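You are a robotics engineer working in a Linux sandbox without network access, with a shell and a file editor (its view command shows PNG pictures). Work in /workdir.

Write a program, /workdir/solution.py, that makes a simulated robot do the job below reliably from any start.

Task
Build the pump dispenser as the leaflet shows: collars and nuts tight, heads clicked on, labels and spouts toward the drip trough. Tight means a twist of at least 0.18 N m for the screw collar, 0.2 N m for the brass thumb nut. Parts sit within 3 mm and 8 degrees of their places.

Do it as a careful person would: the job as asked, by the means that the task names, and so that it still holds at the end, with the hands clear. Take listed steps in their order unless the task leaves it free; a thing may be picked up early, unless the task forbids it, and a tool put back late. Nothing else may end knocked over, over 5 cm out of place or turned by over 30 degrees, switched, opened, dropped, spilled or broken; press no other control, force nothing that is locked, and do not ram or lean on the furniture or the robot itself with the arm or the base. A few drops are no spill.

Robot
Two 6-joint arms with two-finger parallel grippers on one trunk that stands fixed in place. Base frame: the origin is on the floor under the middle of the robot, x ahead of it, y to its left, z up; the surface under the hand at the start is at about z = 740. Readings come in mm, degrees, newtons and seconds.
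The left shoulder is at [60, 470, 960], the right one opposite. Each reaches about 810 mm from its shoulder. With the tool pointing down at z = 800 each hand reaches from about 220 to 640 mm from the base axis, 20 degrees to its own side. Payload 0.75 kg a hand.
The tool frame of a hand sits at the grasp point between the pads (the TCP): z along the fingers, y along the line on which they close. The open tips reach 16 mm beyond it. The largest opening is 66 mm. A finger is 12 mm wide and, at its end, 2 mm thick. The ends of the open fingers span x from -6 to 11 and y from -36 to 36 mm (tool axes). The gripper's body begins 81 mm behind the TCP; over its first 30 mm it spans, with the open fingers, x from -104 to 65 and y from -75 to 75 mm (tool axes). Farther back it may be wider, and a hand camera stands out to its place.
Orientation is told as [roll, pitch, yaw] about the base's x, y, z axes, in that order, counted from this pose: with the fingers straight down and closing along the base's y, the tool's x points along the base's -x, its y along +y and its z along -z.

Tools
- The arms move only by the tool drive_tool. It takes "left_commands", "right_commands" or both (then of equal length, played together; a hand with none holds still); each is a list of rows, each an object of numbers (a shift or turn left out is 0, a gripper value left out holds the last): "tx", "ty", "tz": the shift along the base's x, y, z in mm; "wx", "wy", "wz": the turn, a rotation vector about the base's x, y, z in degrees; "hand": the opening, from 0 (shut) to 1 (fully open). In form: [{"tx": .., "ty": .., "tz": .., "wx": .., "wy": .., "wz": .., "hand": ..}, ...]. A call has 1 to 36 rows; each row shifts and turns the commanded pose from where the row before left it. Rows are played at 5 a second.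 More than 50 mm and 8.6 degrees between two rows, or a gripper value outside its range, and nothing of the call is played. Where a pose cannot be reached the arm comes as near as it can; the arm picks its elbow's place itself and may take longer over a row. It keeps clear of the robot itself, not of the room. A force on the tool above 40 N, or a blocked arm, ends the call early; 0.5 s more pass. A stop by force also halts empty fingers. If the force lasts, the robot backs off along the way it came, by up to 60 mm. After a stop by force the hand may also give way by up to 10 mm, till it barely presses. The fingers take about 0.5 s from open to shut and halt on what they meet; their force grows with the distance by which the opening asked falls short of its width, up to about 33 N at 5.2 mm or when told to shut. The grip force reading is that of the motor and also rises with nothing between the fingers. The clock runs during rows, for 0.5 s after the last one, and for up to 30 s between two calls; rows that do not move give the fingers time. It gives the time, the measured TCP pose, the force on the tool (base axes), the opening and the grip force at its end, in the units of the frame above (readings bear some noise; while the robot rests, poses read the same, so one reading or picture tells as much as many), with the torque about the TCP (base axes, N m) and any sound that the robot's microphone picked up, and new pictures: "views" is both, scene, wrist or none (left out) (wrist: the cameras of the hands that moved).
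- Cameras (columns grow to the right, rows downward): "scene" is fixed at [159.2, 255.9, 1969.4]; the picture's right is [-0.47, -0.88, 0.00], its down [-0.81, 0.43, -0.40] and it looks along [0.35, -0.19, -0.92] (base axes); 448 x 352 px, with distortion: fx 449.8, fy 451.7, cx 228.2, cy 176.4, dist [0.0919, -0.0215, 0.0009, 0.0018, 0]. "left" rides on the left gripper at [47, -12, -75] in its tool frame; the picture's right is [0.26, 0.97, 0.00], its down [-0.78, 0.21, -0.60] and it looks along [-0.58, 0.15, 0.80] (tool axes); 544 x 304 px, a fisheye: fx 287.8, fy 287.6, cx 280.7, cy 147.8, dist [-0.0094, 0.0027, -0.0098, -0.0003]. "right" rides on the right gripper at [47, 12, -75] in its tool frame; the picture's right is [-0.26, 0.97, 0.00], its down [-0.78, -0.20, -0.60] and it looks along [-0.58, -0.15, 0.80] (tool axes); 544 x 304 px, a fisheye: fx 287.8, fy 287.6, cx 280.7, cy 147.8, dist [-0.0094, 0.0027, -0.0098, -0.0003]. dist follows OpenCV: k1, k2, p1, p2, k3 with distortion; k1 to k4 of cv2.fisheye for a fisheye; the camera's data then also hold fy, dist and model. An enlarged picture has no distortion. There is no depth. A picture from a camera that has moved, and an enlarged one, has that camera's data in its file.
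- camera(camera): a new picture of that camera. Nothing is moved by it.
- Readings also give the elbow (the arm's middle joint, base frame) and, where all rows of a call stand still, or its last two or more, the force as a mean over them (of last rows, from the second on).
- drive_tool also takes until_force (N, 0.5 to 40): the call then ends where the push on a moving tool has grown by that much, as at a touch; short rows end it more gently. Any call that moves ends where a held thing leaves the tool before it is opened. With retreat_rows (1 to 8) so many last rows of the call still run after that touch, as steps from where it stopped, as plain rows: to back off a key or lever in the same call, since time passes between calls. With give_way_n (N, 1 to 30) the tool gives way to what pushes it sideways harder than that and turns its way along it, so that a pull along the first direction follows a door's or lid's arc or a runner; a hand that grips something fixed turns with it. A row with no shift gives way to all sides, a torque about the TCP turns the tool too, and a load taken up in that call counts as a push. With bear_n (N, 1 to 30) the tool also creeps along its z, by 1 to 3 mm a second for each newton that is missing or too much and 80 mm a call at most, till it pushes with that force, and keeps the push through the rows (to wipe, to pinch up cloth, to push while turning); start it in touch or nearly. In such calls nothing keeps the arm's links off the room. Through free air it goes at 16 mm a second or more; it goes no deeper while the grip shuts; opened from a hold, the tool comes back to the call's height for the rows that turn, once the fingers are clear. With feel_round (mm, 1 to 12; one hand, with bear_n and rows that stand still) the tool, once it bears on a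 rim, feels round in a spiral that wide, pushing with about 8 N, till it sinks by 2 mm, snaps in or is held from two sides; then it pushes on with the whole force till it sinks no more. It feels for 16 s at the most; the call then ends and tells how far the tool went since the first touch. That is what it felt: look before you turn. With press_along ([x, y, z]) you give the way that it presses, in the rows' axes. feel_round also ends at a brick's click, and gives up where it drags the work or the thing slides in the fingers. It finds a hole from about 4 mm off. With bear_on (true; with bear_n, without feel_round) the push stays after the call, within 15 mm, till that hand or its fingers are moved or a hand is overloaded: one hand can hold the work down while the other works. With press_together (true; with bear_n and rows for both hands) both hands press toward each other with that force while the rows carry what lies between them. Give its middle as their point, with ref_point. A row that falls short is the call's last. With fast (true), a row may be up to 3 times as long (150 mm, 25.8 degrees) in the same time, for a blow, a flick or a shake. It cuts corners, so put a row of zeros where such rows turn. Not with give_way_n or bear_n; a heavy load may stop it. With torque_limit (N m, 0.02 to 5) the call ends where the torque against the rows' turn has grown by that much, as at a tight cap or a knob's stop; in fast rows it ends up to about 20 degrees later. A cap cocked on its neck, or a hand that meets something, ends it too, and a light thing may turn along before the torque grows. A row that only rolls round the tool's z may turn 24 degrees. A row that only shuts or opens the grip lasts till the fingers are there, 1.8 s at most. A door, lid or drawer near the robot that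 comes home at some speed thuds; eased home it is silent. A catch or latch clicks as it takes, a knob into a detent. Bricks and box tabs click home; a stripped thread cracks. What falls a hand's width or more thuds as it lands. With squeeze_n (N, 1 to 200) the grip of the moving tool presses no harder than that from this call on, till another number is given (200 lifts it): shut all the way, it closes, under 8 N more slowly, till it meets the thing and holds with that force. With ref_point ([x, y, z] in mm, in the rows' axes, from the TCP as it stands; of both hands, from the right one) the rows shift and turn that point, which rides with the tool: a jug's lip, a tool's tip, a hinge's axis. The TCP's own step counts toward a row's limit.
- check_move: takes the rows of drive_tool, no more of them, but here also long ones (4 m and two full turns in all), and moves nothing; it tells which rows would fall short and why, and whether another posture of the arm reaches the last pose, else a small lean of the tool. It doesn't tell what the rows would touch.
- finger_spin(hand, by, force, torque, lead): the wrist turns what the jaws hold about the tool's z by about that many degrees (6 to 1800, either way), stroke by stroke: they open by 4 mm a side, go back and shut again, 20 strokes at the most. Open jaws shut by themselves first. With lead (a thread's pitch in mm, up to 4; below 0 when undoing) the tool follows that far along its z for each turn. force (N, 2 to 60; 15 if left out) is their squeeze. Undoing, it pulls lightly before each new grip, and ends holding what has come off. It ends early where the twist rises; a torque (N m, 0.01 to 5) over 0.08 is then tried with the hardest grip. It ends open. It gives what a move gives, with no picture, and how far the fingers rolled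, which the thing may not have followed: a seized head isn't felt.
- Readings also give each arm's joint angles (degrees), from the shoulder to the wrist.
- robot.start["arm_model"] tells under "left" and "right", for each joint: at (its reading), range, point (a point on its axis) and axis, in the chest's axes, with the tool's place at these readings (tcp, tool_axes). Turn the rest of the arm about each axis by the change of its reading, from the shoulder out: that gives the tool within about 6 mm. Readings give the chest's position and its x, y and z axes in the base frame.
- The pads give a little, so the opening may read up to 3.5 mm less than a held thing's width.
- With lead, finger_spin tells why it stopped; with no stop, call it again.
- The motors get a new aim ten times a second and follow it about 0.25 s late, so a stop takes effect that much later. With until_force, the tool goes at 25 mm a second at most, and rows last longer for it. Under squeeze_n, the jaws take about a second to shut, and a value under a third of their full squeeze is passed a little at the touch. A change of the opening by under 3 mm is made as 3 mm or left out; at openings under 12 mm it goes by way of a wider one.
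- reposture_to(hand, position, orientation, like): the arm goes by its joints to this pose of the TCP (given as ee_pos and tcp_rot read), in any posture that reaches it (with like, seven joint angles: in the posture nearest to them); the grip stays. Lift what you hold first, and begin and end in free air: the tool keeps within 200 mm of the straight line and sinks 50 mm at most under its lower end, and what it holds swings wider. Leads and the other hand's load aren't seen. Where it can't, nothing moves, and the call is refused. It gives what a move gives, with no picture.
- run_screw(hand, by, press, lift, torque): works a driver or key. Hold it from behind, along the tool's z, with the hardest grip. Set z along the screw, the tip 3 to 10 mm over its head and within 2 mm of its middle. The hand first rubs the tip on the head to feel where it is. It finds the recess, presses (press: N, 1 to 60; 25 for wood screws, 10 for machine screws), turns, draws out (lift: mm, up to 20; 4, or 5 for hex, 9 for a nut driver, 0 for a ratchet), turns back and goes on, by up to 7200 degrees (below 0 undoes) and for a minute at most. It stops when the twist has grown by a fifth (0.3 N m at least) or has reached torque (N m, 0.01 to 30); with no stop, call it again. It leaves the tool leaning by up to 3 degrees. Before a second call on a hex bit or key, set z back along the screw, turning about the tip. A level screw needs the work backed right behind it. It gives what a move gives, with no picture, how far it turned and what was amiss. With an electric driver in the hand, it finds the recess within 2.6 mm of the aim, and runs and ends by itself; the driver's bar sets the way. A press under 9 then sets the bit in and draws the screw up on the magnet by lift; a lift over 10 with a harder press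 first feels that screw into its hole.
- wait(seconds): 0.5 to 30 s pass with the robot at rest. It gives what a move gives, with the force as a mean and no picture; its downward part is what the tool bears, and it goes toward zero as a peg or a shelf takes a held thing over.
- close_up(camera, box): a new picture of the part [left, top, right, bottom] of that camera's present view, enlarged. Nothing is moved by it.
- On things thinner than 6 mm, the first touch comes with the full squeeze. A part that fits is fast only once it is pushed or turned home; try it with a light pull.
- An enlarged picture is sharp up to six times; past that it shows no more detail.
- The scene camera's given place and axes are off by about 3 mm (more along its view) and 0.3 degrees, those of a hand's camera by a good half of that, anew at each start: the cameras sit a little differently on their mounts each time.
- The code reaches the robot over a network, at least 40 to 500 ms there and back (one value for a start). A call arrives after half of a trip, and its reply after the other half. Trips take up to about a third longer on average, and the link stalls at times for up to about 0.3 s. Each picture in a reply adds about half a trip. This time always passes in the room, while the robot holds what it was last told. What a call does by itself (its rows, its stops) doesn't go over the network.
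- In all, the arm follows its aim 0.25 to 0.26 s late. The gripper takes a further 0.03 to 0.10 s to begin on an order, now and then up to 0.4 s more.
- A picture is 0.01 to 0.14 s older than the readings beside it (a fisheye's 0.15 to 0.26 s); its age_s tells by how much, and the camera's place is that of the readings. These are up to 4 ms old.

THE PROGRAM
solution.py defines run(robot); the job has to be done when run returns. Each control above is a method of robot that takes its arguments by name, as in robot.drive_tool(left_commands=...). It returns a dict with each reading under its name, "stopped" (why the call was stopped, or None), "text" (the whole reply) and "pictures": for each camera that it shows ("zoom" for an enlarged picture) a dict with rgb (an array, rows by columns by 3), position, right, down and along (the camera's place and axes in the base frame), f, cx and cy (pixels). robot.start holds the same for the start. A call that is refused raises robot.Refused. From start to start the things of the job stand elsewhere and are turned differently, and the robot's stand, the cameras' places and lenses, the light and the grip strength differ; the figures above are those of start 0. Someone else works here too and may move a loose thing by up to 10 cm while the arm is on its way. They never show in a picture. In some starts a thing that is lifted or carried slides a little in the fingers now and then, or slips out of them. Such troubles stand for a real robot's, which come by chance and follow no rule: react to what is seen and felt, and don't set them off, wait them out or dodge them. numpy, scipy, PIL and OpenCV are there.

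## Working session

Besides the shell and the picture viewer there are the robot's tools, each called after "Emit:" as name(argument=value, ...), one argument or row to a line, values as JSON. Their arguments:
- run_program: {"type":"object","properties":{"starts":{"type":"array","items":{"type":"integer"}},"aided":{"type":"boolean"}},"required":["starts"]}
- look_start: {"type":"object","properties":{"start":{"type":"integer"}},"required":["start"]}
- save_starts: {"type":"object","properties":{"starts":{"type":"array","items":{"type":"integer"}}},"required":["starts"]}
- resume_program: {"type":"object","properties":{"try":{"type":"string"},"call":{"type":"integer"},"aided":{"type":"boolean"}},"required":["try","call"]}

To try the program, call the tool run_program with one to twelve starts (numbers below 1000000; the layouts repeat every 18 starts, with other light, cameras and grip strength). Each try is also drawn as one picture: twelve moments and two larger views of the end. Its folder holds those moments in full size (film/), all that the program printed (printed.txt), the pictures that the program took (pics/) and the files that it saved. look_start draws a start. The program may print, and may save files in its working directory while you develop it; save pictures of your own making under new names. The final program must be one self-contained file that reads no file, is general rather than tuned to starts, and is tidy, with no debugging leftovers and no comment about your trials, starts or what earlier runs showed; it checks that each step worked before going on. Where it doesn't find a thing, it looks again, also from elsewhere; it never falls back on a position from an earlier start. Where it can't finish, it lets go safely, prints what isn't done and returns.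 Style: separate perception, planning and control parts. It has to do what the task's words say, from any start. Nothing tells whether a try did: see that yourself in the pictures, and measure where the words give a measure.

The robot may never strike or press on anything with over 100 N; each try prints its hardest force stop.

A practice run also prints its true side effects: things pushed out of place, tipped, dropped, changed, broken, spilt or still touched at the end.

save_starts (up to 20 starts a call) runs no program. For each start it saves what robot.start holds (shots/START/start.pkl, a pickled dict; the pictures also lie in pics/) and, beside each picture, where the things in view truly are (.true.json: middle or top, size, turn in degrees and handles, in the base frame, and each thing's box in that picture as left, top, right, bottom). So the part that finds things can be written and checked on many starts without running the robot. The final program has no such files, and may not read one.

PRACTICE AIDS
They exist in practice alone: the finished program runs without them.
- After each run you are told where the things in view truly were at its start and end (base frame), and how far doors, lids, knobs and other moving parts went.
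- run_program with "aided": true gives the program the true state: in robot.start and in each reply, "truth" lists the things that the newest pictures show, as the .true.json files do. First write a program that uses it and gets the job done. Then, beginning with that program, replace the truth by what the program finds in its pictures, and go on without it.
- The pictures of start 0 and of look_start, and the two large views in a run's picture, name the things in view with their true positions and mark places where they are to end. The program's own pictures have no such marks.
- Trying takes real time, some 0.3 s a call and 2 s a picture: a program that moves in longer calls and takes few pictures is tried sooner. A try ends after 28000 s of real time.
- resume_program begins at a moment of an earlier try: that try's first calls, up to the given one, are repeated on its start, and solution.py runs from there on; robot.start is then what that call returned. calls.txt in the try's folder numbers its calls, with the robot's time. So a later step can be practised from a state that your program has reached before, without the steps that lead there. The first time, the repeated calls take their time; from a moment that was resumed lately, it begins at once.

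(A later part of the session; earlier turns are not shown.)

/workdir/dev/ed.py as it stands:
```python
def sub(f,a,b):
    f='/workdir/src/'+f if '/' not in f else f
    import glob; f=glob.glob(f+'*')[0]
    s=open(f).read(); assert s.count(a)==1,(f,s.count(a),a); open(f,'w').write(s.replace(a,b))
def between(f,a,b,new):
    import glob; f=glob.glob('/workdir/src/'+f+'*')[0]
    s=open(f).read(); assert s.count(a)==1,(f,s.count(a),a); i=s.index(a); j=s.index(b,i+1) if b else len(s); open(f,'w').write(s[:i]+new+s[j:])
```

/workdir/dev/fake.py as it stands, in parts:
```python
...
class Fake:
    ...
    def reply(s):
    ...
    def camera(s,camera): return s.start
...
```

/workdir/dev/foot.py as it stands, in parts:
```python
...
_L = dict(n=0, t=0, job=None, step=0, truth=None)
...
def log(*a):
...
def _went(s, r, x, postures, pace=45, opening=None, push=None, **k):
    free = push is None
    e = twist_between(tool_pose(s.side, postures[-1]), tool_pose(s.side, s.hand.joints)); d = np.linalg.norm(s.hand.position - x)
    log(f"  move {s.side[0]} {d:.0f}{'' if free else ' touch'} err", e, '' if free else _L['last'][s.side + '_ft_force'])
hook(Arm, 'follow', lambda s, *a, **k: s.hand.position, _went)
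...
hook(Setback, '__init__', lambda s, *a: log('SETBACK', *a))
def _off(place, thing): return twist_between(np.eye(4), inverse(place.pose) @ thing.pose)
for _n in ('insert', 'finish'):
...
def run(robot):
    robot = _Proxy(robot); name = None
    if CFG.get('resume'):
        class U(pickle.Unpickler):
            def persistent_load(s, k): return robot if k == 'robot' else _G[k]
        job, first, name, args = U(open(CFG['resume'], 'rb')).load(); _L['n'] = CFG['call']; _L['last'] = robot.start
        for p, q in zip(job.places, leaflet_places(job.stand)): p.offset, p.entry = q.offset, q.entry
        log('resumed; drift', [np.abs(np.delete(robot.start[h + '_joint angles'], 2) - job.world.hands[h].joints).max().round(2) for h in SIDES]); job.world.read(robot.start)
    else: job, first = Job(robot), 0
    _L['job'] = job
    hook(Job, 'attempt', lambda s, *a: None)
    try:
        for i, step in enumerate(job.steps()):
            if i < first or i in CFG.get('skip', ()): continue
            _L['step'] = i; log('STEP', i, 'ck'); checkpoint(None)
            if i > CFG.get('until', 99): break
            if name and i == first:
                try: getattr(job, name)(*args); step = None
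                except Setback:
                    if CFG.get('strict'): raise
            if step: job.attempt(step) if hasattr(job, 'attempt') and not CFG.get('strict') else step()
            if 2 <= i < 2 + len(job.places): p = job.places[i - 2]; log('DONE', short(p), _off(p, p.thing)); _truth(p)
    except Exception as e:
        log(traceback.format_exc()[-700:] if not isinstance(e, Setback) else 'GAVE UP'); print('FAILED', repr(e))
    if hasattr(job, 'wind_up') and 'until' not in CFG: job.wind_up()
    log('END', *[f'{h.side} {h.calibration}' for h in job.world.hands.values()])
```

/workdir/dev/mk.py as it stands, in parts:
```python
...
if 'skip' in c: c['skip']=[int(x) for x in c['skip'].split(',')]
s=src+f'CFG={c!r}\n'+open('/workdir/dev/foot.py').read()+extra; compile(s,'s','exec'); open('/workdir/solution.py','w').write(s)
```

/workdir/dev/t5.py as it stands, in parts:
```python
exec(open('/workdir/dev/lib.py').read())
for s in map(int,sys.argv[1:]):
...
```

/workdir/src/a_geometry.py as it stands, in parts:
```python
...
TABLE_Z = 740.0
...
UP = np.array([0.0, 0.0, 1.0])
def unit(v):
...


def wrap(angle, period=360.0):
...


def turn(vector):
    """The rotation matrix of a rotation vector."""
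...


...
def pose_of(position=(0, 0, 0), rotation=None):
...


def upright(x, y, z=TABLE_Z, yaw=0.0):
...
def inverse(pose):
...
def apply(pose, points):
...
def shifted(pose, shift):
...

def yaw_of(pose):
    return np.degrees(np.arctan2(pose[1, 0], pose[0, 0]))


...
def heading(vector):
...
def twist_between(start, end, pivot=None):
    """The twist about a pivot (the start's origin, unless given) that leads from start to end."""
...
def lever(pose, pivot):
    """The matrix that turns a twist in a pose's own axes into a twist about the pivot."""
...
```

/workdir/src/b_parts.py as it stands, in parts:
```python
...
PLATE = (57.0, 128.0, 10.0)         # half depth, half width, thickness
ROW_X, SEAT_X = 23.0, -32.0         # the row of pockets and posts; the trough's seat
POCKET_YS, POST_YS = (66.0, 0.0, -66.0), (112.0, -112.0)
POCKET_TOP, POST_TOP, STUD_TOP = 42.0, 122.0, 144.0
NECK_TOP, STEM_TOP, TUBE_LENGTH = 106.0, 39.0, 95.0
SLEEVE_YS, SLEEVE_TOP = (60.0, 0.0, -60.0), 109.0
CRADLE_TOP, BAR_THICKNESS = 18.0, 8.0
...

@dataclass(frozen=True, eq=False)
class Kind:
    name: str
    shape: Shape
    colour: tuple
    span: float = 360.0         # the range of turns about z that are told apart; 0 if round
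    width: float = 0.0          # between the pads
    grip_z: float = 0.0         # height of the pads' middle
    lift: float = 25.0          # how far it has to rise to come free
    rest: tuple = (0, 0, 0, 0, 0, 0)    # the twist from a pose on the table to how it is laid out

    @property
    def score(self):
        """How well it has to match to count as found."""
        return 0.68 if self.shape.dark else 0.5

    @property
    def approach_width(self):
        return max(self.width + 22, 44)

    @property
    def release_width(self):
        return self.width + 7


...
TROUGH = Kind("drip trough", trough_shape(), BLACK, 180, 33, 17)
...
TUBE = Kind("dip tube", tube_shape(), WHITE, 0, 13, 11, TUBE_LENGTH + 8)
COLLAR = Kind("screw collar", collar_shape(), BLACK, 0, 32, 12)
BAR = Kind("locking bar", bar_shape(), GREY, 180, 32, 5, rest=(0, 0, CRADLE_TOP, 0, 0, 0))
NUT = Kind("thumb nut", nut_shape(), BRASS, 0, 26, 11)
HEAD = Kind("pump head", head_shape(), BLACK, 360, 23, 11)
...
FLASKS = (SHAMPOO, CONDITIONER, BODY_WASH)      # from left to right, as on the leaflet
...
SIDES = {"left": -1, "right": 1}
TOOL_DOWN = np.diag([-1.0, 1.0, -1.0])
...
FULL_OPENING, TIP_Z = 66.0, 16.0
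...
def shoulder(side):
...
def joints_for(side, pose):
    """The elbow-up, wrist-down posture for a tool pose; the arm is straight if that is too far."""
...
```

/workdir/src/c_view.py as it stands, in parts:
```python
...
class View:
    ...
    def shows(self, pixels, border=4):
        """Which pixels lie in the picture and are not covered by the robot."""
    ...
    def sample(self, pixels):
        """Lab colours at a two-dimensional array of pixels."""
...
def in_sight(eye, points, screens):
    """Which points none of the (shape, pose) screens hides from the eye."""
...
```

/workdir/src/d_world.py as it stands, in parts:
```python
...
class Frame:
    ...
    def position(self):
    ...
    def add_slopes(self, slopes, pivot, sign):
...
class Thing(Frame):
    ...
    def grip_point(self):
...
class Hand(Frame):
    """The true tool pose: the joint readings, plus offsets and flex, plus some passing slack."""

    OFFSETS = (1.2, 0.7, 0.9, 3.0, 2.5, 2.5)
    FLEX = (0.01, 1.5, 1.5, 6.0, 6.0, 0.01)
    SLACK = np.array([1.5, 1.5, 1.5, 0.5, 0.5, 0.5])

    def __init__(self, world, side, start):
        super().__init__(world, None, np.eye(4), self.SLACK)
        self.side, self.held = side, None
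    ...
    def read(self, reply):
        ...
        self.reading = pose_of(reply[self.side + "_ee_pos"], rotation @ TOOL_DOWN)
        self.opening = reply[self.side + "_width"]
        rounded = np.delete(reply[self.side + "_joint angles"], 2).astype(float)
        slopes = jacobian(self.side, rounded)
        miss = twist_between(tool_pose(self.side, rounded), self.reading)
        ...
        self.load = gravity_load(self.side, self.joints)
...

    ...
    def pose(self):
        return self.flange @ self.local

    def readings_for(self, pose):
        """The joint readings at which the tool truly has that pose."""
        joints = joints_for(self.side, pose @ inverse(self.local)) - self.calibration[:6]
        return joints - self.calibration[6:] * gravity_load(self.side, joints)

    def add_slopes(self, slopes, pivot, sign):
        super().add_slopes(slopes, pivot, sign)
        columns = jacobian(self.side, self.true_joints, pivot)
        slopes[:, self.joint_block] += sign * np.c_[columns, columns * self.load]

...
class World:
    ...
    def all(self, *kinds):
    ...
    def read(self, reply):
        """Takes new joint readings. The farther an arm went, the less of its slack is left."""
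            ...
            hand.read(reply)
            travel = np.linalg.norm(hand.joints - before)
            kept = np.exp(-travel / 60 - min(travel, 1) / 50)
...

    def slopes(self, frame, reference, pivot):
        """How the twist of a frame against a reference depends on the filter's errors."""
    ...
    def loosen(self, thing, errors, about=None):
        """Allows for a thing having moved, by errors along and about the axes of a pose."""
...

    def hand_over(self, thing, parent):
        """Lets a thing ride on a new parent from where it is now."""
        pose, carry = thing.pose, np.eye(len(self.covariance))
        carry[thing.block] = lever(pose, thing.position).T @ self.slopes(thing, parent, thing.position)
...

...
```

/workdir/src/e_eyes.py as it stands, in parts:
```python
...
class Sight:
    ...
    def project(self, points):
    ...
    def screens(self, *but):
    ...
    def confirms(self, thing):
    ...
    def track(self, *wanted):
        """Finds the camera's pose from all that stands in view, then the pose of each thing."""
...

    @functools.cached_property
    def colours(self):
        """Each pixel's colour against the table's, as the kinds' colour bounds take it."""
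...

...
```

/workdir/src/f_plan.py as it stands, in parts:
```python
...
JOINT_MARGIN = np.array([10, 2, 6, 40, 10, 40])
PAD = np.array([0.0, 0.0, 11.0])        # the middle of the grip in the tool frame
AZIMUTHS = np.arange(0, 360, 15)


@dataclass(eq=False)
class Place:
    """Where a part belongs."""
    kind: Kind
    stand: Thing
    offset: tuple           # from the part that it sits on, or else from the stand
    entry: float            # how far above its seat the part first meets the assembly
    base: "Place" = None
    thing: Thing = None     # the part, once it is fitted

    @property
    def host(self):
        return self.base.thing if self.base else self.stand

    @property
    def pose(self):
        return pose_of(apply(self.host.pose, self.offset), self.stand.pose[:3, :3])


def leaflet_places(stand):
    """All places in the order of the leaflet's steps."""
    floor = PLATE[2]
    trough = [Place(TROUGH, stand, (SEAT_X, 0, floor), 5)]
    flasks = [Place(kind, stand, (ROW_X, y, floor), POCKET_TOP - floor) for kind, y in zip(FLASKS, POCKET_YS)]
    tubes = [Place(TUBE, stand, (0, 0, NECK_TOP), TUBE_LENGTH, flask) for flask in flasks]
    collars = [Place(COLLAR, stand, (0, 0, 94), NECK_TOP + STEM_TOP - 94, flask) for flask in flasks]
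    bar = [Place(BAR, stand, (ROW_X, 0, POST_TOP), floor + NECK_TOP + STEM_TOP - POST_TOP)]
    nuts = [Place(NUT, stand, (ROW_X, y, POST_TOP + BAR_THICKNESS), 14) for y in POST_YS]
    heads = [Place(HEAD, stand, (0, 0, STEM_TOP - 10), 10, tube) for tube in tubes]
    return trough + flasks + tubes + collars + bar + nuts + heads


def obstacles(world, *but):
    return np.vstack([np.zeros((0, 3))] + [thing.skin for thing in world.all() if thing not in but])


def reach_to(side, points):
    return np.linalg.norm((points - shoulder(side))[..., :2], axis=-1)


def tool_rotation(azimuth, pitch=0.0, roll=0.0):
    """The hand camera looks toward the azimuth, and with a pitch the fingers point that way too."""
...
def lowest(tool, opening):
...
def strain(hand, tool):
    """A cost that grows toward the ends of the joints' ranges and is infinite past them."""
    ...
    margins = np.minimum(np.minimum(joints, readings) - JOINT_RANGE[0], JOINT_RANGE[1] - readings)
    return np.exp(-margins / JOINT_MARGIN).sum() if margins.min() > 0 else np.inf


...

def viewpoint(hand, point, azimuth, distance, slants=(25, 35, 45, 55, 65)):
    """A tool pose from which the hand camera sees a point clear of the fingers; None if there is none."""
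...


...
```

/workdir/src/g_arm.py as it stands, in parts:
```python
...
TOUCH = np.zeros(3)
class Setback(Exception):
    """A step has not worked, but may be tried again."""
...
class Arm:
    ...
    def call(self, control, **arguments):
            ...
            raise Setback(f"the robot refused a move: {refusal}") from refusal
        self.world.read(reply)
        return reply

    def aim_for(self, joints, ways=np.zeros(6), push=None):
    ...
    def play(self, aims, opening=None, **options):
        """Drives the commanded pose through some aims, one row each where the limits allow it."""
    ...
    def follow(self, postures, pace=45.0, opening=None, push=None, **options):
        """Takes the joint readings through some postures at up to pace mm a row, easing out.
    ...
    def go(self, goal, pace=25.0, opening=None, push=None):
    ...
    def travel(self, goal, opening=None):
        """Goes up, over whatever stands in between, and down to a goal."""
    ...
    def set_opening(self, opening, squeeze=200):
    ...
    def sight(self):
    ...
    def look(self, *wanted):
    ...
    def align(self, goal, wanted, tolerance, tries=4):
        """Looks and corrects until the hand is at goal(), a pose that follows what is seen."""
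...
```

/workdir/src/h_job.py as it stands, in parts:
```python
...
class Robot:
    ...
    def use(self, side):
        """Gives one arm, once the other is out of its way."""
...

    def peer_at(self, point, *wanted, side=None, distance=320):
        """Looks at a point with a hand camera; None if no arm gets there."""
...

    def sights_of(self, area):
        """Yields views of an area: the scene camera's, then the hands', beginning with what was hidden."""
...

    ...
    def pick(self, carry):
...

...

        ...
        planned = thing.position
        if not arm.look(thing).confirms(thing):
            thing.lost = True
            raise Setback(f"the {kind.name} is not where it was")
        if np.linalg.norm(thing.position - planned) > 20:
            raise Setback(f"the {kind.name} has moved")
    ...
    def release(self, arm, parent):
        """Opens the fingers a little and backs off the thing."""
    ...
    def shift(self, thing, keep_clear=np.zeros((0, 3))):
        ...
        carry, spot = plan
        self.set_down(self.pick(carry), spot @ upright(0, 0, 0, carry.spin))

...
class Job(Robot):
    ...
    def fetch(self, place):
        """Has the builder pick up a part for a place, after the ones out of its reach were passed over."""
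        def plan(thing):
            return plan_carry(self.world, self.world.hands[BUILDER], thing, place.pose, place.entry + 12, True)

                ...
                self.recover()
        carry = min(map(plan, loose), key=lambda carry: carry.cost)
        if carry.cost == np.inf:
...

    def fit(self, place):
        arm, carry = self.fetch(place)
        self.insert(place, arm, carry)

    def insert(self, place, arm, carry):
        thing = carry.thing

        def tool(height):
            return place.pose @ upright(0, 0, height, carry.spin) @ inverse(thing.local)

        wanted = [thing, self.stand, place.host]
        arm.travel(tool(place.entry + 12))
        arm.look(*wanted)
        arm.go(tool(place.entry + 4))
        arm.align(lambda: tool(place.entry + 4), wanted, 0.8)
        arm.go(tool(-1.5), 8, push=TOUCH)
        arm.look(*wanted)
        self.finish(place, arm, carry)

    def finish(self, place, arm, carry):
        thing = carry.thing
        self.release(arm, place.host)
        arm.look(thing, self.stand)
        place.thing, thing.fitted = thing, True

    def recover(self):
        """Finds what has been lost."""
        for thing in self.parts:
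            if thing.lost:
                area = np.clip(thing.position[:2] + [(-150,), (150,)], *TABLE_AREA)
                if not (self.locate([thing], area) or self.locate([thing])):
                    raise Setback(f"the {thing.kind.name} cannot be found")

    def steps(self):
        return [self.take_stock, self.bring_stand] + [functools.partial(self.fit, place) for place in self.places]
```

```bash
cd /workdir && cat > dev/rp.py <<'E'
import pickle,glob
def load(run):
    R=[]
    with open(sorted(glob.glob(f'/workdir/runs/{run}*'))[-1]+'/replies.pkl','rb') as f:
        while True:
            try: R.append(pickle.load(f))
            except EOFError: return R
E
python - <<'E'
import sys; sys.path.insert(0,'dev')
from rp import load
for n,name,k,r in load('013'):
    if 296<=n<=304:
        print(n,name,[ (t['centre'],t['yaw']) for t in r.get('truth',[]) if t['name']=='screw collar' and t['centre'][2]>800])
E
cat > dev/x1.py <<'E'
_fin=Job.finish
def tq(arm,tag=''):
    r=_L['last']; a=joints_for('left',arm.command)
    T=[(t['name'][:9],t['centre'],t['yaw']) for t in _L['truth'] if t['name'] in('dispenser stand','shampoo flask') or t['name']=='screw collar' and t['centre'][2]>800]
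    log(tag,'defl %.2f'%wrap(arm.hand.joints[5]-a[5]),'tq %.2f'%(np.array(r['left_torque'])@arm.hand.reading[:3,2]),'J7',arm.hand.joints[5].round(1),'w',arm.hand.opening,r['left_gripper_force'],T if tag else '')
def finish(self,place,arm,carry):
    if place.kind in (COLLAR,NUT):
        thing=carry.thing; hand=arm.hand; hand.held=None; self.world.hand_over(thing,place.host)
        def at(j7,dz=0):
            p=place.pose[:3,3].copy(); p[2]=thing.position[2]+thing.kind.grip_z+PAD[2]+dz
            q=hand.readings_for(pose_of(p,tool_rotation(heading(p-shoulder('left'))))); q[5]=j7; return q
        def regrip(j7):
            arm.follow([hand.joints],push=TOUCH); arm.set_opening(thing.kind.release_width)
            arm.follow([at(hand.joints[5]),at(j7)])
            self.world.loosen(thing,(.3,.3,3,.3,.3,0)); self.world.loosen(place.host,(.5,.5,0,.5,.5,1))
            arm.look(thing,place.host,self.stand); log('off',_off(place,thing)); tq(arm,'open')
            arm.follow([at(j7)])
        for sweep in (330,330,200):
            regrip(165)
            arm.set_opening(0,8)
            arm.follow([at(165-sweep,-sweep/120)],push=-1*UP); tq(arm)
        regrip(60); arm.set_opening(0); tq(arm)
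        for i in range(20):
            arm.follow([hand.joints-(0,0,0,0,0,6)],push=TOUCH); tq(arm)
            if wrap(arm.hand.joints[5]-joints_for('left',arm.command)[5])>1.1: break
        arm.sight(); tq(arm,'hit')
        for step in (2,2,2,2,4,4,4,8,8):
            arm.play([arm.command@pose_of(rotation=turn(step*UP))]); arm.sight(); tq(arm,f'step {step}')
        arm.call('wait',seconds=2); tq(arm)
        raise Setback('stop')
    _fin(self,place,arm,carry)
Job.finish=finish
E
python dev/mk.py resume=012:279 strict=1 extra=dev/x1.py until=9
```

```text
296 drive_tool [([431.0, 279.0, 855.0], 5.0)]
297 camera [([431.0, 279.0, 855.0], 5.0)]
298 drive_tool [([431.0, 279.0, 855.0], 5.0)]
299 drive_tool [([432.0, 281.0, 856.0], 5.0)]
300 drive_tool [([431.0, 280.0, 853.0], 119.0)]
301 drive_tool [([431.0, 280.0, 853.0], 119.0)]
302 drive_tool [([431.0, 280.0, 853.0], 120.0)]
303 drive_tool [([431.0, 280.0, 853.0], 120.0)]
304 camera [([431.0, 280.0, 853.0], 120.0)]
```

Emit:
resume_program(
  try="012_start2",
  call=279,
  aided=true,
)

```text
start 2: the program ran to its end; ended at 517 s after 57 calls; force stops 0; side effects: ds collar1 is still touched; picture: runs/014_start2/film.png
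truly, at the start (base frame, mm): dispenser stand middle [519.0, 119.0, 812.0], turned -85.0 degrees; drip trough middle [387.0, 90.0, 749.0], turned -62.0 degrees; shampoo flask middle [548.0, 372.0, 793.0], turned -76.0 degrees; dip tube middle [646.0, 431.0, 821.0], turned -89.0 degrees; conditioner flask middle [333.0, 358.0, 793.0], turned -67.0 degrees; dip tube middle [647.0, 371.0, 821.0], turned -89.0 degrees; body wash flask middle [386.0, 490.0, 793.0], turned -52.0 degrees; dip tube middle [648.0, 311.0, 821.0], turned -89.0 degrees; locking bar middle [637.0, -196.0, 762.0], turned -76.0 degrees; screw collar middle [400.0, -96.0, 748.0], turned -71.0 degrees; pump head middle [482.0, -94.0, 751.0], turned -93.0 degrees; screw collar middle [413.0, -165.0, 748.0], turned -80.0 degrees; pump head middle [481.0, -164.0, 751.0], turned -87.0 degrees; screw collar middle [487.0, -212.0, 748.0], turned -85.0 degrees; pump head middle [551.0, -210.0, 751.0], turned -80.0 degrees; brass thumb nut middle [419.0, -253.0, 747.0], turned -47.0 degrees
truly, at the end (base frame, mm): dispenser stand middle [422.0, 211.0, 812.0], turned -80.0 degrees; drip trough middle [389.0, 205.0, 759.0], turned -80.0 degrees; shampoo flask middle [431.0, 280.0, 803.0], turned -82.0 degrees; dip tube middle [431.0, 279.0, 829.0], turned 53.0 degrees; conditioner flask middle [444.0, 214.0, 803.0], turned -169.0 degrees; dip tube middle [444.0, 214.0, 829.0], turned 25.0 degrees; body wash flask middle [455.0, 150.0, 803.0], turned -81.0 degrees; dip tube middle [455.0, 149.0, 829.0], turned 130.0 degrees; locking bar middle [637.0, -196.0, 762.0], turned -76.0 degrees; screw collar middle [382.0, 19.0, 748.0], turned -101.0 degrees; pump head middle [482.0, -94.0, 751.0], turned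 -93.0 degrees; screw collar middle [431.0, 280.0, 853.0], turned 110.0 degrees; pump head middle [481.0, -164.0, 751.0], turned -87.0 degrees; screw collar middle [314.0, -2.0, 748.0], turned -86.0 degrees; pump head middle [551.0, -210.0, 751.0], turned -80.0 degrees; brass thumb nut middle [419.0, -253.0, 747.0], turned -47.0 degrees
FAILED Setback('stop')
```

```bash
cd /workdir && grep -v 'move l\|look' runs/014*/log.txt | cut -c1-210 | sed "s/'//g; s/\.0//g"
```

```text
 279     0 resumed; drift [np.float64(07), np.float64(02)]
 279     0 STEP 9 ck
 281   442   opening 39 39.2 0.1
 283   446 off [ 0.6 -0.5  7.6 -0.3 -0.3  0.3]
 283   446 open defl -01 tq 01 J7 165.1 w 39.2 0.1 [(dispenser, [422, 211, 812], -80), (shampoo f, [432, 279, 803], -80), (screw col, [432, 279, 861], -56)]
 285   449   opening 0 8 31.2 9.7
 286   454  defl 0.25 tq -0.15 J7 -165.2 w 31.2 9 
 288   456   opening 39 39.2 0
 290   461 off [ 0.6 -0.6  5.  -0.2 -0.4 -0.1]
 290   461 open defl 09 tq 02 J7 165.1 w 39.2 0.1 [(dispenser, [422, 211, 812], -80), (shampoo f, [431, 280, 803], -81), (screw col, [431, 280, 858], -26)]
 292   464   opening 0 8 31 9
 293   469  defl 0.76 tq -0.12 J7 -164.8 w 31 8.9 
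 295   471   opening 39 39 0.1
 297   476 off [ 0.7 -0.7  2.8  0.  -0.  -0.2]
 297   476 open defl -05 tq 0.12 J7 164.9 w 39 0.1 [(dispenser, [422, 211, 812], -80), (shampoo f, [431, 280, 803], -81), (screw col, [431, 280, 855], 4)]
 299   479   opening 0 8 31.8 4.3
 300   483  defl 0.47 tq -06 J7 -35 w 31.6 8.3 
 302   485   opening 39 38.8 0.1
 304   487 off [ 0.3 -0.4  0.4  0.4  0.  -0.4]
 304   487 open defl -0.29 tq 0.12 J7 59.7 w 38.8 0.1 [(dispenser, [422, 211, 812], -80), (shampoo f, [431, 279, 803], -81), (screw col, [431, 279, 853], 166)]
 306   490   opening 0 31.2 32.9
 306   490  defl 0.30 tq 05 J7 60.5 w 31.2 32.9 
 307   492  defl 0.67 tq -07 J7 54.8 w 31.2 31.5 
 308   494  defl 0.92 tq -0.11 J7 49.3 w 31.2 32.2 
 309   495  defl 0.86 tq -0.16 J7 43.7 w 31.2 31.9 
 310   497  defl 0.87 tq -0.15 J7 38.2 w 31.2 32.1 
 311   498  defl 0.91 tq -0.11 J7 32.7 w 31.2 31.8 
 312   500  defl 0.58 tq -0.14 J7 26.9 w 31.2 31.6 
 313   502  defl 0.68 tq -0.13 J7 21.1 w 31.2 32 
 314   503  defl 0.82 tq -0.22 J7 15.5 w 31.2 32.2 
 315   505  defl 14 tq -0.41 J7 10.1 w 31.2 31.8 
 316   506  defl 1.40 tq -0.48 J7 5.1 w 31.2 32.1 
 317   506 hit defl 1.40 tq -0.48 J7 5.1 w 31.2 32.1 [(dispenser, [422, 211, 812], -80), (shampoo f, [431, 280, 803], -82), (screw col, [431, 280, 854], 114)]
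 319   507 step 2 defl 1.43 tq -0.49 J7 3.2 w 31.2 31.3 [(dispenser, [422, 211, 812], -80), (shampoo f, [431, 280, 803], -82), (screw col, [431, 280, 854], 113)]
 321   508 step 2 defl 1.40 tq -0.46 J7 1.1 w 31.2 32.4 [(dispenser, [422, 211, 812], -80), (shampoo f, [431, 280, 803], -82), (screw col, [431, 280, 854], 113)]
 323   509 step 2 defl 1.50 tq -0.46 J7 -0.8 w 31.2 32.2 [(dispenser, [422, 211, 812], -80), (shampoo f, [431, 280, 803], -82), (screw col, [431, 280, 854], 112)]
 325   510 step 2 defl 1.49 tq -0.44 J7 -2.8 w 31.2 31.5 [(dispenser, [422, 211, 812], -80), (shampoo f, [431, 280, 803], -82), (screw col, [431, 280, 854], 112)]
 327   510 step 4 defl 1.59 tq -0.46 J7 -6.7 w 31.2 31.6 [(dispenser, [422, 211, 812], -80), (shampoo f, [431, 280, 803], -82), (screw col, [431, 280, 854], 112)]
 329   511 step 4 defl 1.49 tq -0.46 J7 -10.8 w 31.2 31.7 [(dispenser, [422, 211, 812], -80), (shampoo f, [431, 280, 803], -82), (screw col, [431, 280, 854], 112)]
 331   512 step 4 defl 1.20 tq -0.39 J7 -15.1 w 31.2 31.8 [(dispenser, [422, 211, 812], -80), (shampoo f, [431, 280, 803], -82), (screw col, [431, 280, 853], 112)]
 333   513 step 8 defl 1.29 tq -0.29 J7 -23 w 30.6 31.5 [(dispenser, [422, 211, 812], -80), (shampoo f, [431, 280, 803], -82), (screw col, [431, 280, 853], 112)]
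 335   514 step 8 defl 1.58 tq -0.61 J7 -30.7 w 30.8 31.3 [(dispenser, [422, 211, 812], -80), (shampoo f, [431, 280, 803], -82), (screw col, [431, 280, 853], 110)]
 336   517  defl 19 tq -0.39 J7 -31.2 w 30.6 32.4 
 336   517 SETBACK stop
 336   517 GAVE UP
 336   517 END left [ 0.9 -0.4  0.3 -2.2 -2.1 -0.9  0.   0.6 -0.9  2.4  1.7  0. ] right [-1.2  0.1 -0.3  2.9  0.5 -1.3  0.  -0.1 -0.9  0.  -0.   0. ]
```

```bash
cd /workdir
grep -n 'PICK\|INSERT\|FINISH' runs/012*/log.txt | cut -c1-60 | head -30; grep -h 'opening 0' runs/01[01]*/log.txt | awk '{print $NF}' | tr '\n' ' '; ls keep keep/r007 | head -80 | tr '\n' ' '
```

```text
3: 105     0 PICK left condi [264. 270. 740.] cost 0.3 tilt 
13: 114   171 INSERT condi ck 
22: 122   182 FINISH condi ck [ 0.2 -0.5  0.2]
29: 125   185 PICK left body [393. 491. 740.] cost 0.3 tilt 
39: 134   198 INSERT body ck 
52: 146   212 FINISH body ck [-0.4 -0.1 -0.2]
59: 149   215 PICK left tube [653. 428. 849.] cost 3.6 tilt 
69: 158   234 INSERT tube ck 
76: 164   248 FINISH tube ck [-0.7 -0.4  1.5]
83: 167   252 PICK left tube [654. 369. 849.] cost 3.8 tilt 
93: 176   272 INSERT tube ck 
102: 185   290 FINISH tube ck [ 1.1 -0.5  1.2]
109: 188   293 PICK left tube [655. 308. 849.] cost 3.9 tilt
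119: 197   308 INSERT tube ck 
130: 208   326 FINISH tube ck [ 0.3 -0.2  1.9]
137: 211   330 PICK right colla [ 491. -214.  740.] cost 0.9
158: 230   361 PICK right colla [ 414. -164.  740.] cost 0.4
175: 245   382 PICK right colla [402. -95. 740.] cost 0.6 ti
192: 260   406 PICK left colla [267.  50. 740.] cost 1.5 til
204: 271   427 INSERT colla ck 
213: 279   440 FINISH ck [ 0.8 -0.6  6.8 -0.7 -0.4 -0.1]
32.6 32.0 32.0 31.7 29.9 30.2 30.4 30.2 30.1 keep: r003 r004 r005 r006_2 r006_9 r007 s18 s19 s20 s21 s22 s23 s24 s25 s26 s27 s28 s29 s30 s31 s32 s33 s34 s35  keep/r007: 000_left.json 000_left.png 000_right.json 000_right.png 000_scene.json 000_scene.png 001_left.json 001_left.png 002_left.json 002_left.png 003_left.json 003_left.png 005_left.json 005_left.png 006_left.json 006_left.png 007_left.json 007_left.png 009_right.json 009_right.png 010_right.json 010_right.png 012_right.json 012_right.png 013_right.json 013_right.png 014_zoom.json 014_zoom.png 015_right.json 015_right.png 017_zoom.json 017_zoom.png 019_right.json 019_right.png 020_zoom.json 020_zoom.png 021_right.json 021_right.png 022_zoom.json 022_zoom.png 025_right.json 025_right.png 026_zoom.json 026_zoom.png 027_right.json 027_right.png 029_zoom.json 029_zoom.png 031_right.json 031_right.png 032_zoom.json 032_zoom.png 033_right.json 
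```

```bash
cd /workdir && dev/ov 012 2 700 108 119 161 164 275 279
```

```text
(no output)
```

View /workdir/view/a.png

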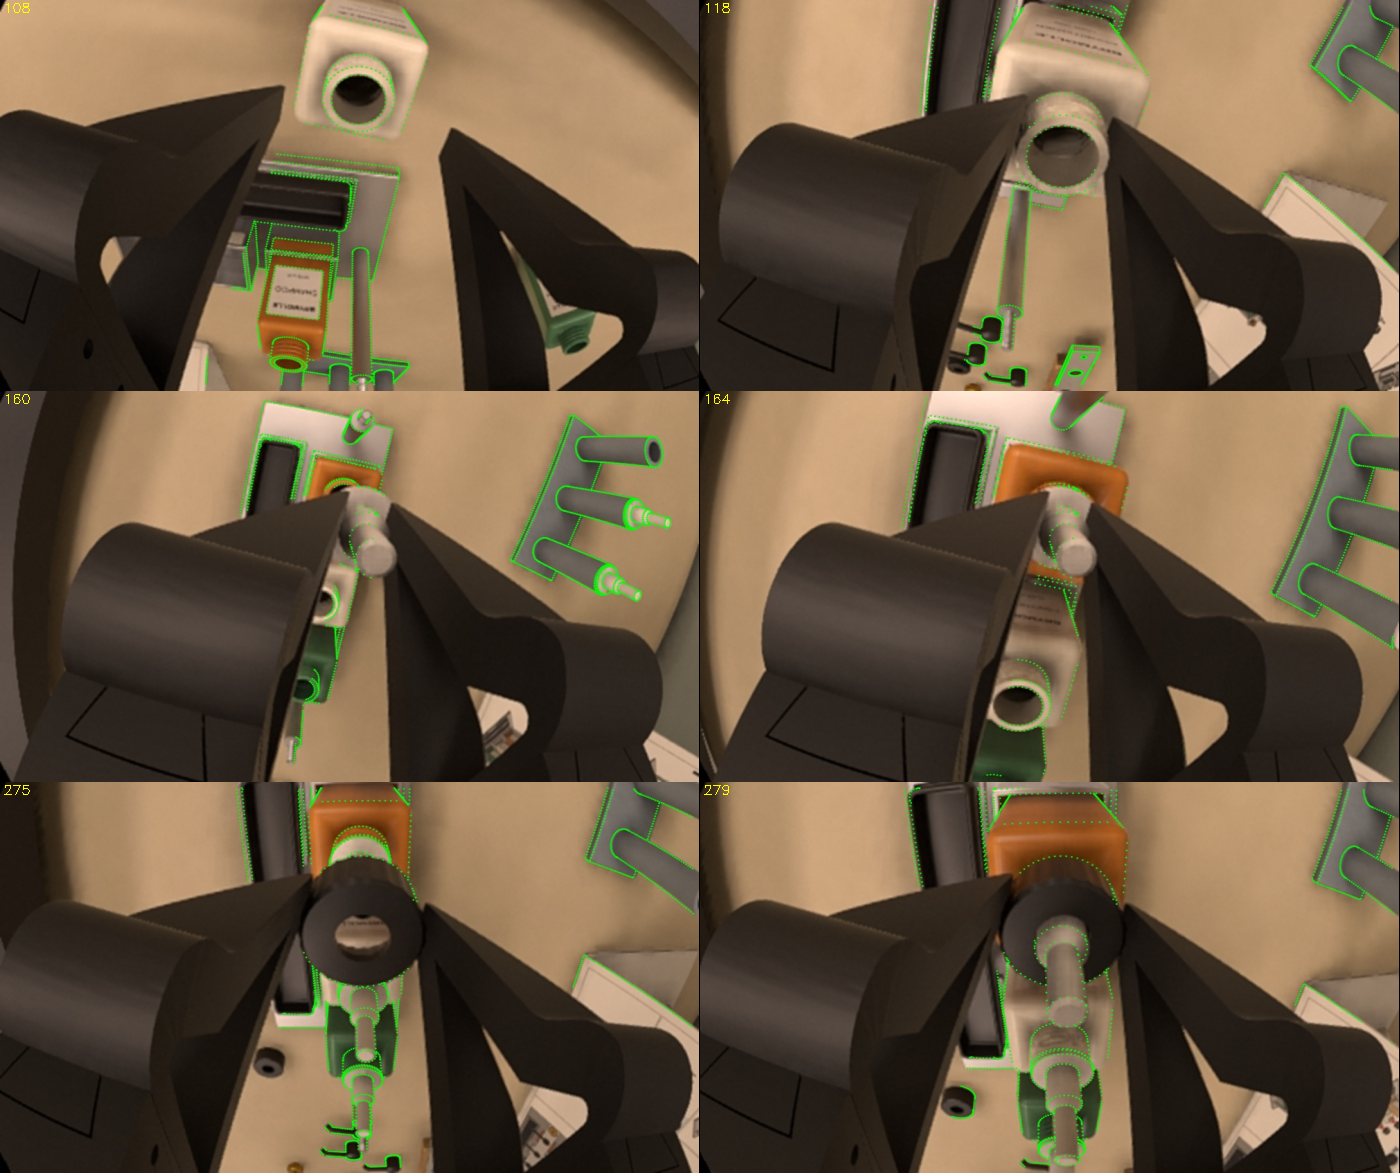

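```bash
cd /workdir && cat dev/lib.py && cat >> dev/lib.py <<'E'

_G = {k: v for k, v in globals().items() if isinstance(v, Kind) or isinstance(v, type) and v.__module__ == Kind.__module__}
class _U(pickle.Unpickler):
    def persistent_load(s, k): return None if k == 'robot' else _G[k]
def rundir(run): return sorted(glob.glob(f'/workdir/runs/{run}*'))[-1]
def sight_at(run, n):
    s, w = _U(open(f'{rundir(run)}/ck/s{n}.pkl', 'rb')).load()
    s.view.lab = cv2.GaussianBlur(cv2.cvtColor(s.view.rgb.astype(np.float32) / 255, cv2.COLOR_RGB2Lab), (0, 0), 0.7)
    return s, w
def sight_numbers(run): return sorted(int(f.split('/s')[-1][:-4]) for f in glob.glob(rundir(run) + '/ck/s*.pkl'))
def replies(run):
    R = {}
    with open(rundir(run) + '/replies.pkl', 'rb') as f:
        while True:
            try: x = pickle.load(f); R[x[0]] = x[3]
            except EOFError: return R
E
cat > dev/t8.py <<'E'
exec(open('/workdir/dev/lib.py').read())
def score(sight,flask,q):
    pose=flask.pose@upright(0,0,0,90*q)
    y,z=np.meshgrid(np.linspace(-14,14,29),np.linspace(56,80,25))
    pts=apply(pose,np.dstack([np.full_like(y,-22.3),y,z]))
    ray=sight.camera.position-pts[12,14]
    facing=-pose[:3,0]@unit(ray)
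    px=sight.project(pts)
    if facing<0.15: return
    ok=sight.view.shows(px)&in_sight(sight.camera.position,pts.reshape(-1,3),sight.screens(flask)).reshape(y.shape)
    ok=cv2.erode(ok.astype(np.uint8),np.ones((7,7)))>0
    if ok.mean()<.6: return
    L=sight.view.sample(px)[...,0]
    ink=cv2.morphologyEx(L,cv2.MORPH_BLACKHAT,np.ones((7,7)))
    return facing,np.linalg.norm(ray),np.percentile(ink[ok],90),np.median(L[ok]),L
rows=[];ims={0:[],1:[]}
for run in sys.argv[1:]:
    R=replies(run)
    for n in sight_numbers(run):
        s,w=sight_at(run,n); s.track(*w)
        for f in s.world.all(*FLASKS):
            if not s.confirms(f): continue
            T=[t for t in R[n]['truth'] if t['name']==f.kind.name]
            if not T: continue
            qt=round((T[0]['yaw']+90-yaw_of(f.pose))/90)%4
            for q in range(4):
                r=score(s,f,q)
                if r: rows.append((q==qt,FLASKS.index(f.kind),*r[:4]))
rows=np.array(rows); pickle.dump(rows,open('/tmp/lab.pkl','wb'))
for lab in (1,0):
    for k in range(3):
        r=rows[(rows[:,0]==lab)&(rows[:,1]==k)]; r=r[np.argsort(r[:,4]*(1 if lab else -1))]
        print(lab,k,len(r),' '.join(f'{a[4]:.1f}(c{a[2]:.2f} d{a[3]:.0f} L{a[5]:.0f})' for a in r[:6]))
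E
export OMP_NUM_THREADS=1; time python dev/t8.py 011_start2 011_start4 012 010
```

```text
import sys,json,glob,pickle,time,os
for _f in sorted(glob.glob('/workdir/src/[a-y]_*.py')): exec(compile(open(_f).read(),_f,'exec'))
sys.path.insert(0,'/workdir/dev'); from montage import montage
np.set_printoptions(suppress=True,linewidth=200,precision=2)
def load(f):
    d=json.load(open(f.replace('.png','.json'))); d['rgb']=cv2.imread(f)[...,::-1]; return View(d)
def overlay(sight,s=1,things=None):
    v=sight.view; im=cv2.resize(v.rgb[...,::-1],None,fx=s,fy=s,interpolation=cv2.INTER_CUBIC)
    h=cv2.resize(v.hidden.astype(np.uint8),im.shape[1::-1])>0; im[h,0]=np.minimum(im[h,0].astype(int)+50,255)
    for t in things or sight.world.all():
        seen=outline(v,sight.camera.pose,[t.body],sight.screens(t)); q=sight.quality.get(t)
        c=(255,255,0) if q is None else (0,255,0) if q>.5 else (0,0,255)
        for p in seen.pixels: cv2.circle(im,tuple(np.round(((p+.5)*s-.5)*16).astype(int)),8,c,-1,cv2.LINE_AA,4)
    return im
def truth(s):
    th={}
    for c in ('scene','left','right'):
        for t in json.load(open(f'/workdir/shots/{s%18}/pics/000_{c}.true.json'))['things']: th[(t['name'],tuple(t['centre']))]=t
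    out=[]
    for t in th.values():
        P=upright(*t['centre'][:2],t['foot_top_z'][0],t['yaw']+90)
        if 'head' in t['name']: P=P@pose_of((18.5,0,0))
        out.append((t['name'],P))
    return outTraceback (most recent call last):
  File "/workdir/dev/t8.py", line 18, in <module>
    R=replies(run)
  File "<string>", line 37, in replies
FileNotFoundError: [Errno 2] No such file or directory: '/workdir/runs/010_start9/replies.pkl'

real	1m3.455s
user	1m0.944s
sys	0m1.671s
```

```bash
cd /workdir && export OMP_NUM_THREADS=1; python dev/t8.py 011_start2 011_start4 012
```

```text
1 0 12 4.0(c0.19 d158 L75) 4.7(c0.19 d148 L76) 5.9(c0.20 d138 L81) 6.8(c0.21 d124 L80) 7.7(c0.21 d124 L84) 12.1(c0.64 d320 L72)
1 1 20 3.1(c0.18 d158 L77) 3.8(c0.18 d145 L45) 4.3(c0.47 d353 L37) 4.4(c0.16 d154 L65) 4.5(c0.19 d150 L80) 5.1(c0.19 d140 L81)
1 2 3 15.1(c0.65 d204 L69) 15.5(c0.70 d190 L66) 15.6(c0.74 d182 L66)
0 0 22 0.8(c0.20 d121 L45) 0.8(c0.18 d146 L39) 0.8(c0.19 d133 L40) 0.7(c0.17 d147 L35) 0.7(c0.19 d149 L48) 0.7(c0.22 d124 L49)
0 1 7 1.1(c0.20 d252 L39) 1.1(c0.20 d252 L42) 1.0(c0.24 d202 L38) 0.8(c0.18 d263 L43) 0.7(c0.20 d251 L42) 0.4(c0.67 d316 L47)
0 2 22 0.9(c0.20 d285 L50) 0.8(c0.19 d292 L50) 0.7(c0.31 d204 L23) 0.7(c0.17 d120 L34) 0.7(c0.19 d292 L51) 0.7(c0.19 d292 L50)
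```

```bash
cd /workdir && cat > /tmp/e.py <<'E'
import sys; sys.path.insert(0,'/workdir/dev')
from ed import *
# slack in base axes
sub('d_','''    """The true tool pose: the joint readings, plus offsets and flex, plus some passing slack."""''','''    """The true tool pose: the joint readings, plus offsets and flex, plus passing slack in the base's axes."""''')
sub('d_','''        return self.flange @ self.local
''','''        return pose_of(self.flange[:3, 3] + self.local[:3, 3], self.local[:3, :3] @ self.flange[:3, :3])
''')
sub('d_','''        joints = joints_for(self.side, pose @ inverse(self.local)) - self.calibration[:6]
''','''        flange = pose_of(pose[:3, 3] - self.local[:3, 3], self.local[:3, :3].T @ pose[:3, :3])
        joints = joints_for(self.side, flange) - self.calibration[:6]
''')
sub('d_','''        super().add_slopes(slopes, pivot, sign)
        columns''','''        slopes[:, self.block] += sign * lever(pose_of(self.position), pivot)
        columns''')
sub('d_','travel = np.linalg.norm(hand.joints - before)','travel = np.linalg.norm((hand.joints - before) * (1, 1, 1, 1, 1, 0.1))')
sub('d_','''    def hand_over(self, thing, parent):
        """Lets a thing ride on a new parent from where it is now."""
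        pose, carry = thing.pose, np.eye(len(self.covariance))''','''    def hand_over(self, thing, parent, spin=0.0):
        """Lets a thing ride on a new parent from where it is now, with its model spun about its axis."""
        pose, carry = spun(thing.pose, spin), np.eye(len(self.covariance))''')
sub('d_','''        self.opening = reply[self.side + "_width"]
''','''        self.opening = reply[self.side + "_width"]
        self.twist = -self.reading[:3, 2] @ reply[self.side + "_torque"]
''')
sub('a_','''def yaw_of(pose):''','''def spun(pose, angle):
    return pose @ pose_of(rotation=turn(angle * UP))


def yaw_of(pose):''')
# label
sub('e_','''    @functools.cached_property
    def colours(self):''','''    def printed(self, flask, face):
        """Whether there is print on the face that lies so many degrees round a flask; None if it isn't seen."""
        pose, eye = spun(flask.pose, face), self.camera.position
        y, z = np.meshgrid(np.arange(-14, 15), np.arange(-12, 13))
        points = apply(pose, np.dstack([0 * y, y, z]) + LABEL)
        pixels, brush = self.project(points), np.ones((7, 7))
        seen = self.view.shows(pixels) & in_sight(eye, points.reshape(-1, 3), self.screens(flask)).reshape(y.shape)
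        seen = cv2.erode(seen.astype(np.uint8), brush) > 0
        if seen.mean() < 0.6 or unit(apply(pose, LABEL) - eye) @ pose[:3, 0] < 0.3:
            return None
        ink = cv2.morphologyEx(self.view.sample(pixels)[..., 0], cv2.MORPH_BLACKHAT, brush)
        return bool(np.percentile(ink[seen], 90) > 2.5)

    @functools.cached_property
    def colours(self):''')
sub('b_','''SLEEVE_YS, SLEEVE_TOP''','''LABEL = np.array([-22.3, 0.0, 68.0])        # the middle of the print on a flask
SLEEVE_YS, SLEEVE_TOP''')
sub('b_','''    rest: tuple = (0, 0, 0, 0, 0, 0) ''','''    thread: float = 0.0         # how far it sinks in a turn
    tight: float = 0.0          # N m
    rest: tuple = (0, 0, 0, 0, 0, 0) ''')
sub('b_','BLACK, 0, 32, 12)','BLACK, 0, 32, 11, thread=3, tight=0.18)')
sub('b_','BRASS, 0, 26, 11)','BRASS, 0, 26, 10, thread=3, tight=0.2)')
# places
between('f_','@dataclass(eq=False)\nclass Place','def obstacles','''@dataclass(eq=False)
class Place:
    """Where a part belongs."""
    kind: Kind
    stand: Thing
    offset: tuple           # from the part that it sits on, or else from the stand
    rims: tuple             # the heights above its seat at which it may catch on its way down
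    base: "Place" = None
    proud: float = 0.0      # the height at which it rests until it is screwed or pressed home
    thing: Thing = None     # the part, once it has been put there
    done: bool = False

    @property
    def host(self):
        return self.base.thing if self.base else self.stand

    @property
    def pose(self):
        return pose_of(apply(self.host.pose, self.offset), self.stand.pose[:3, :3])

    def miss(self, thing):
        """The twist from the place to a thing, leaving out the turns that make no difference."""
        yaw = yaw_of(thing.pose) - yaw_of(self.pose)
        allowed = yaw - wrap(yaw, self.kind.span) if self.kind.span else yaw
        return twist_between(spun(self.pose, allowed), thing.pose)


def leaflet_places(stand):
    """All places in the order of the leaflet's steps."""
    floor = PLATE[2]
    trough = [Place(TROUGH, stand, (SEAT_X, 0, floor), (5,))]
    flasks = [Place(kind, stand, (ROW_X, y, floor), (POCKET_TOP - floor,)) for kind, y in zip(FLASKS, POCKET_YS)]
    tubes = [Place(TUBE, stand, (0, 0, NECK_TOP + 1), (TUBE_LENGTH, 25), flask) for flask in flasks]
    collars = [Place(COLLAR, stand, (0, 0, 94.5), (52, 14), flask, 7) for flask in flasks]
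    bar = [Place(BAR, stand, (ROW_X, 0, POST_TOP), (34, STUD_TOP - POST_TOP))]
    nuts = [Place(NUT, stand, (ROW_X, y, POST_TOP + BAR_THICKNESS), (14,), proud=8) for y in POST_YS]
    heads = [Place(HEAD, stand, (0, 0, STEM_TOP - 10), (10,), tube, 4) for tube in tubes]
    return trough + flasks + tubes + collars + bar + nuts + heads


''')
between('f_','def viewpoint(','@dataclass\nclass Carry','''def viewpoint(hand, point, azimuth, distance, slant):
    """The tool pose from which the hand camera sees a point between the open fingers."""
    rotation = tool_rotation(azimuth, slant - 24)
    return pose_of(point - rotation @ (hand.camera.local[:3, 3] + distance * turn((0, -24, 0)) @ UP), rotation)


def plan_look(hands, point, azimuth=None):
    """A (hand, tool pose) to look at a point: from above, or closely along an azimuth."""
    from_above = itertools.product((320, 380, 440), (0,), (25, 35, 45, 55, 65))
    from_aside = itertools.product((245, 290), (0, 25, -25, 50, -50), (35, 45, 55))
    for (distance, slew, slant), hand in itertools.product(from_above if azimuth is None else from_aside, hands):
        along = heading(point - shoulder(hand.side)) if azimuth is None else azimuth
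        tool = viewpoint(hand, point, along + slew, distance, slant)
        if strain(hand, tool) < 2 and lowest(tool, FULL_OPENING) > TABLE_Z + 180:
            return hand, tool
    return None


''')
sub('f_','''    return np.exp(-margins / JOINT_MARGIN).sum() if margins.min() > 0 else np.inf''','''    if margins.min() <= 0 or reach_to(hand.side, tool[:3, 3]) < 170:
        return np.inf
    return np.exp(-margins / JOINT_MARGIN).sum()''')
between('h_','    def peer_at(','    def sights_of','''    def peer_at(self, point, *wanted, side=None, azimuth=None):
        """Looks at a point with a hand camera; None if no arm gets there."""
        sides = [side] if side else sorted(SIDES, key=lambda side: reach_to(side, point))
        plan = plan_look([self.world.hands[side] for side in sides], point, azimuth)
        if not plan:
            return None
        arm = self.use(plan[0].side)
        arm.travel(plan[1], FULL_OPENING)
        return arm.look(*wanted)

    def read_label(self, flask):
        """Looks at a flask's faces until it is clear which bears the label, and spins its model to suit."""
        faces = sorted((0, 90, 180, 270), key=lambda face: abs(wrap(yaw_of(flask.pose) + face)))
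        for face in list(faces):
            pose = spun(flask.pose, face)
            sight = face in faces and self.peer_at(apply(pose, LABEL), flask, azimuth=yaw_of(pose))
            if sight:
                self.insist_on(flask, sight)
                faces = ([face for face in faces if sight.printed(flask, face)]
                         or [face for face in faces if sight.printed(flask, face) is None])
            if len(faces) == 1:
                self.world.hand_over(flask, flask.parent, faces[0])
                return
        raise Setback(f"the label of the {flask.kind.name} cannot be made out")

    @staticmethod
    def insist_on(thing, sight):
        if not sight.confirms(thing):
            thing.lost = True
            raise Setback(f"the {thing.kind.name} is not where it was")

''')
sub('h_','''        if not arm.look(thing).confirms(thing):
            thing.lost = True
            raise Setback(f"the {kind.name} is not where it was")
        if np''','''        self.insist_on(thing, arm.look(thing))
        if np''')
sub('h_','spot @ upright(0, 0, 0, carry.spin))','spun(spot, carry.spin))')
sub('h_','place.pose, place.entry + 12, True)','place.pose, place.rims[0] + 12, True)')
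sub('h_','''        carry = min(map(plan, loose)''','''        if place.kind in FLASKS:
            self.read_label(loose[0])
        carry = min(map(plan, loose)''')
between('h_','    def fit(self, place):','    def recover','''    def fit(self, place):
        arm, carry = self.fetch(place)
        self.insert(place, arm, carry)

    def insert(self, place, arm, carry):
        """Lowers the held part into its place. Where it lands on a rim, it is lifted and tried a little aside."""
        thing, spin = carry.thing, carry.spin
        wanted = [thing, place.stand, place.host]

        def tool(height, aside=(0, 0)):
            return shifted(spun(place.pose, spin), (*aside, height)) @ inverse(thing.local)

        def passes(rim, aside):
            arm.go(tool(rim + 4, aside), 15, push=TOUCH)
            arm.align(lambda: tool(rim + 4, aside), wanted, 0.8, 5)
            depth = max(rim - 7, place.proud - 2)
            arm.go(tool(depth, aside), 6, push=TOUCH)
            arm.look(*wanted)
            return place.miss(thing)[2] < rim - 2.5

        if thing.kind.thread:
            spin += WRIST_TURN - arm.hand.readings_for(tool(0))[5]
        arm.travel(tool(place.rims[0] + 12))
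        arm.look(*wanted)
        for rim in place.rims:
            if not any(passes(rim, aside) for aside in self.TRIES_ASIDE):
                raise Setback(f"the {thing.kind.name} does not go in")
        if place.rims[-1] - place.proud > 5:
            arm.go(tool(place.proud - 1.5), 8, push=TOUCH)
        self.finish(place, arm, carry)

    TRIES_ASIDE = ((0, 0), (0, 0), (1.3, 0), (-1.3, 0), (0, 1.3), (0, -1.3))

    def finish(self, place, arm, carry):
        thing = place.thing = carry.thing
        self.world.hand_over(thing, place.host)
        arm.hand.held = None
        if thing.kind.thread:
            self.screw(arm, place)
        elif thing.kind is HEAD:
            self.press(arm, place)
        arm.hand.held = thing
        self.release(arm, place.host)
        arm.look(thing, self.stand)
        thing.fitted = True

    def screw(self, arm, place):
        """Runs the gripped collar or nut down its thread, stroke by stroke, and tightens it."""
        thing, kind, hand = place.thing, place.kind, arm.hand

        def posture(wrist, sink=0.0):
            tool = pose_of((*place.pose[:2, 3], thing.grip_point[2] + PAD[2] - sink), TOOL_DOWN)
            return np.r_[hand.readings_for(tool)[:5], wrist]

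        for _ in range(16):
            far = place.miss(thing)[2] > kind.thread + 1.3
            sweep, pace = (2 * WRIST_TURN, 45) if far else (240, 16)
            try:
                arm.follow([posture(WRIST_TURN - sweep, kind.thread * sweep / 360)], pace, push=-UP, torque_limit=0.1)
            except Setback:
                pass
            for _ in range(5):
                if not 0.22 < hand.twist < kind.tight + 0.2:
                    break
                arm.play([spun(arm.command, 4)])
            if hand.twist > kind.tight + 0.2:
                arm.follow([hand.joints], push=TOUCH)
                return
            arm.follow([hand.joints], push=TOUCH)
            arm.set_opening(kind.release_width)
            arm.follow([posture(hand.joints[5]), posture(WRIST_TURN)])
            self.world.loosen(thing, (0.3, 0.3, 3, 0.3, 0.3, 0))
            self.world.loosen(place.host, (0.5, 0.5, 0, 0, 0, 1))
            arm.look(thing, place.host, self.stand)
            arm.follow([posture(WRIST_TURN)])
            arm.set_opening(0)
        raise Setback(f"the {kind.name} does not get tight")

    def press(self, arm, place):
        for force in (5, 10, 15, 20, 25, 30):
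            arm.follow([arm.hand.joints], push=-force * UP)
            arm.look(place.thing)
            if "click" in arm.heard:
                break
        arm.follow([arm.hand.joints], push=TOUCH)

''')
sub('f_','AZIMUTHS = np','WRIST_TURN = 160.0          # how far the last joint is wound either way for screwing\nAZIMUTHS = np')
sub('g_','''        self.world.read(reply)
        return reply''','''        self.world.read(reply)
        self.heard = reply["text"]
        return reply''')
sub('/workdir/dev/foot.py','p.offset, p.entry = q.offset, q.entry','p.offset, p.rims, p.proud = q.offset, q.rims, q.proud')
sub('/workdir/dev/foot.py',"def _off(place, thing): return twist_between(np.eye(4), inverse(place.pose) @ thing.pose)","def _off(place, thing): return place.miss(thing)\nhook(Place, 'miss', None, lambda s, r, x, t: log('  miss', r) if traceback.extract_stack()[-3].name != '_off' else 0)")
sub('/workdir/dev/foot.py',"'' if free else _L['last'][s.side + '_ft_force'])","'' if free else _L['last'][s.side + '_ft_force'], '' if free else f'tw {s.hand.twist:.2f}')")
E
python /tmp/e.py && python dev/mk.py resume=012:271 strict=1 until=17
```

```text
(no output)
```

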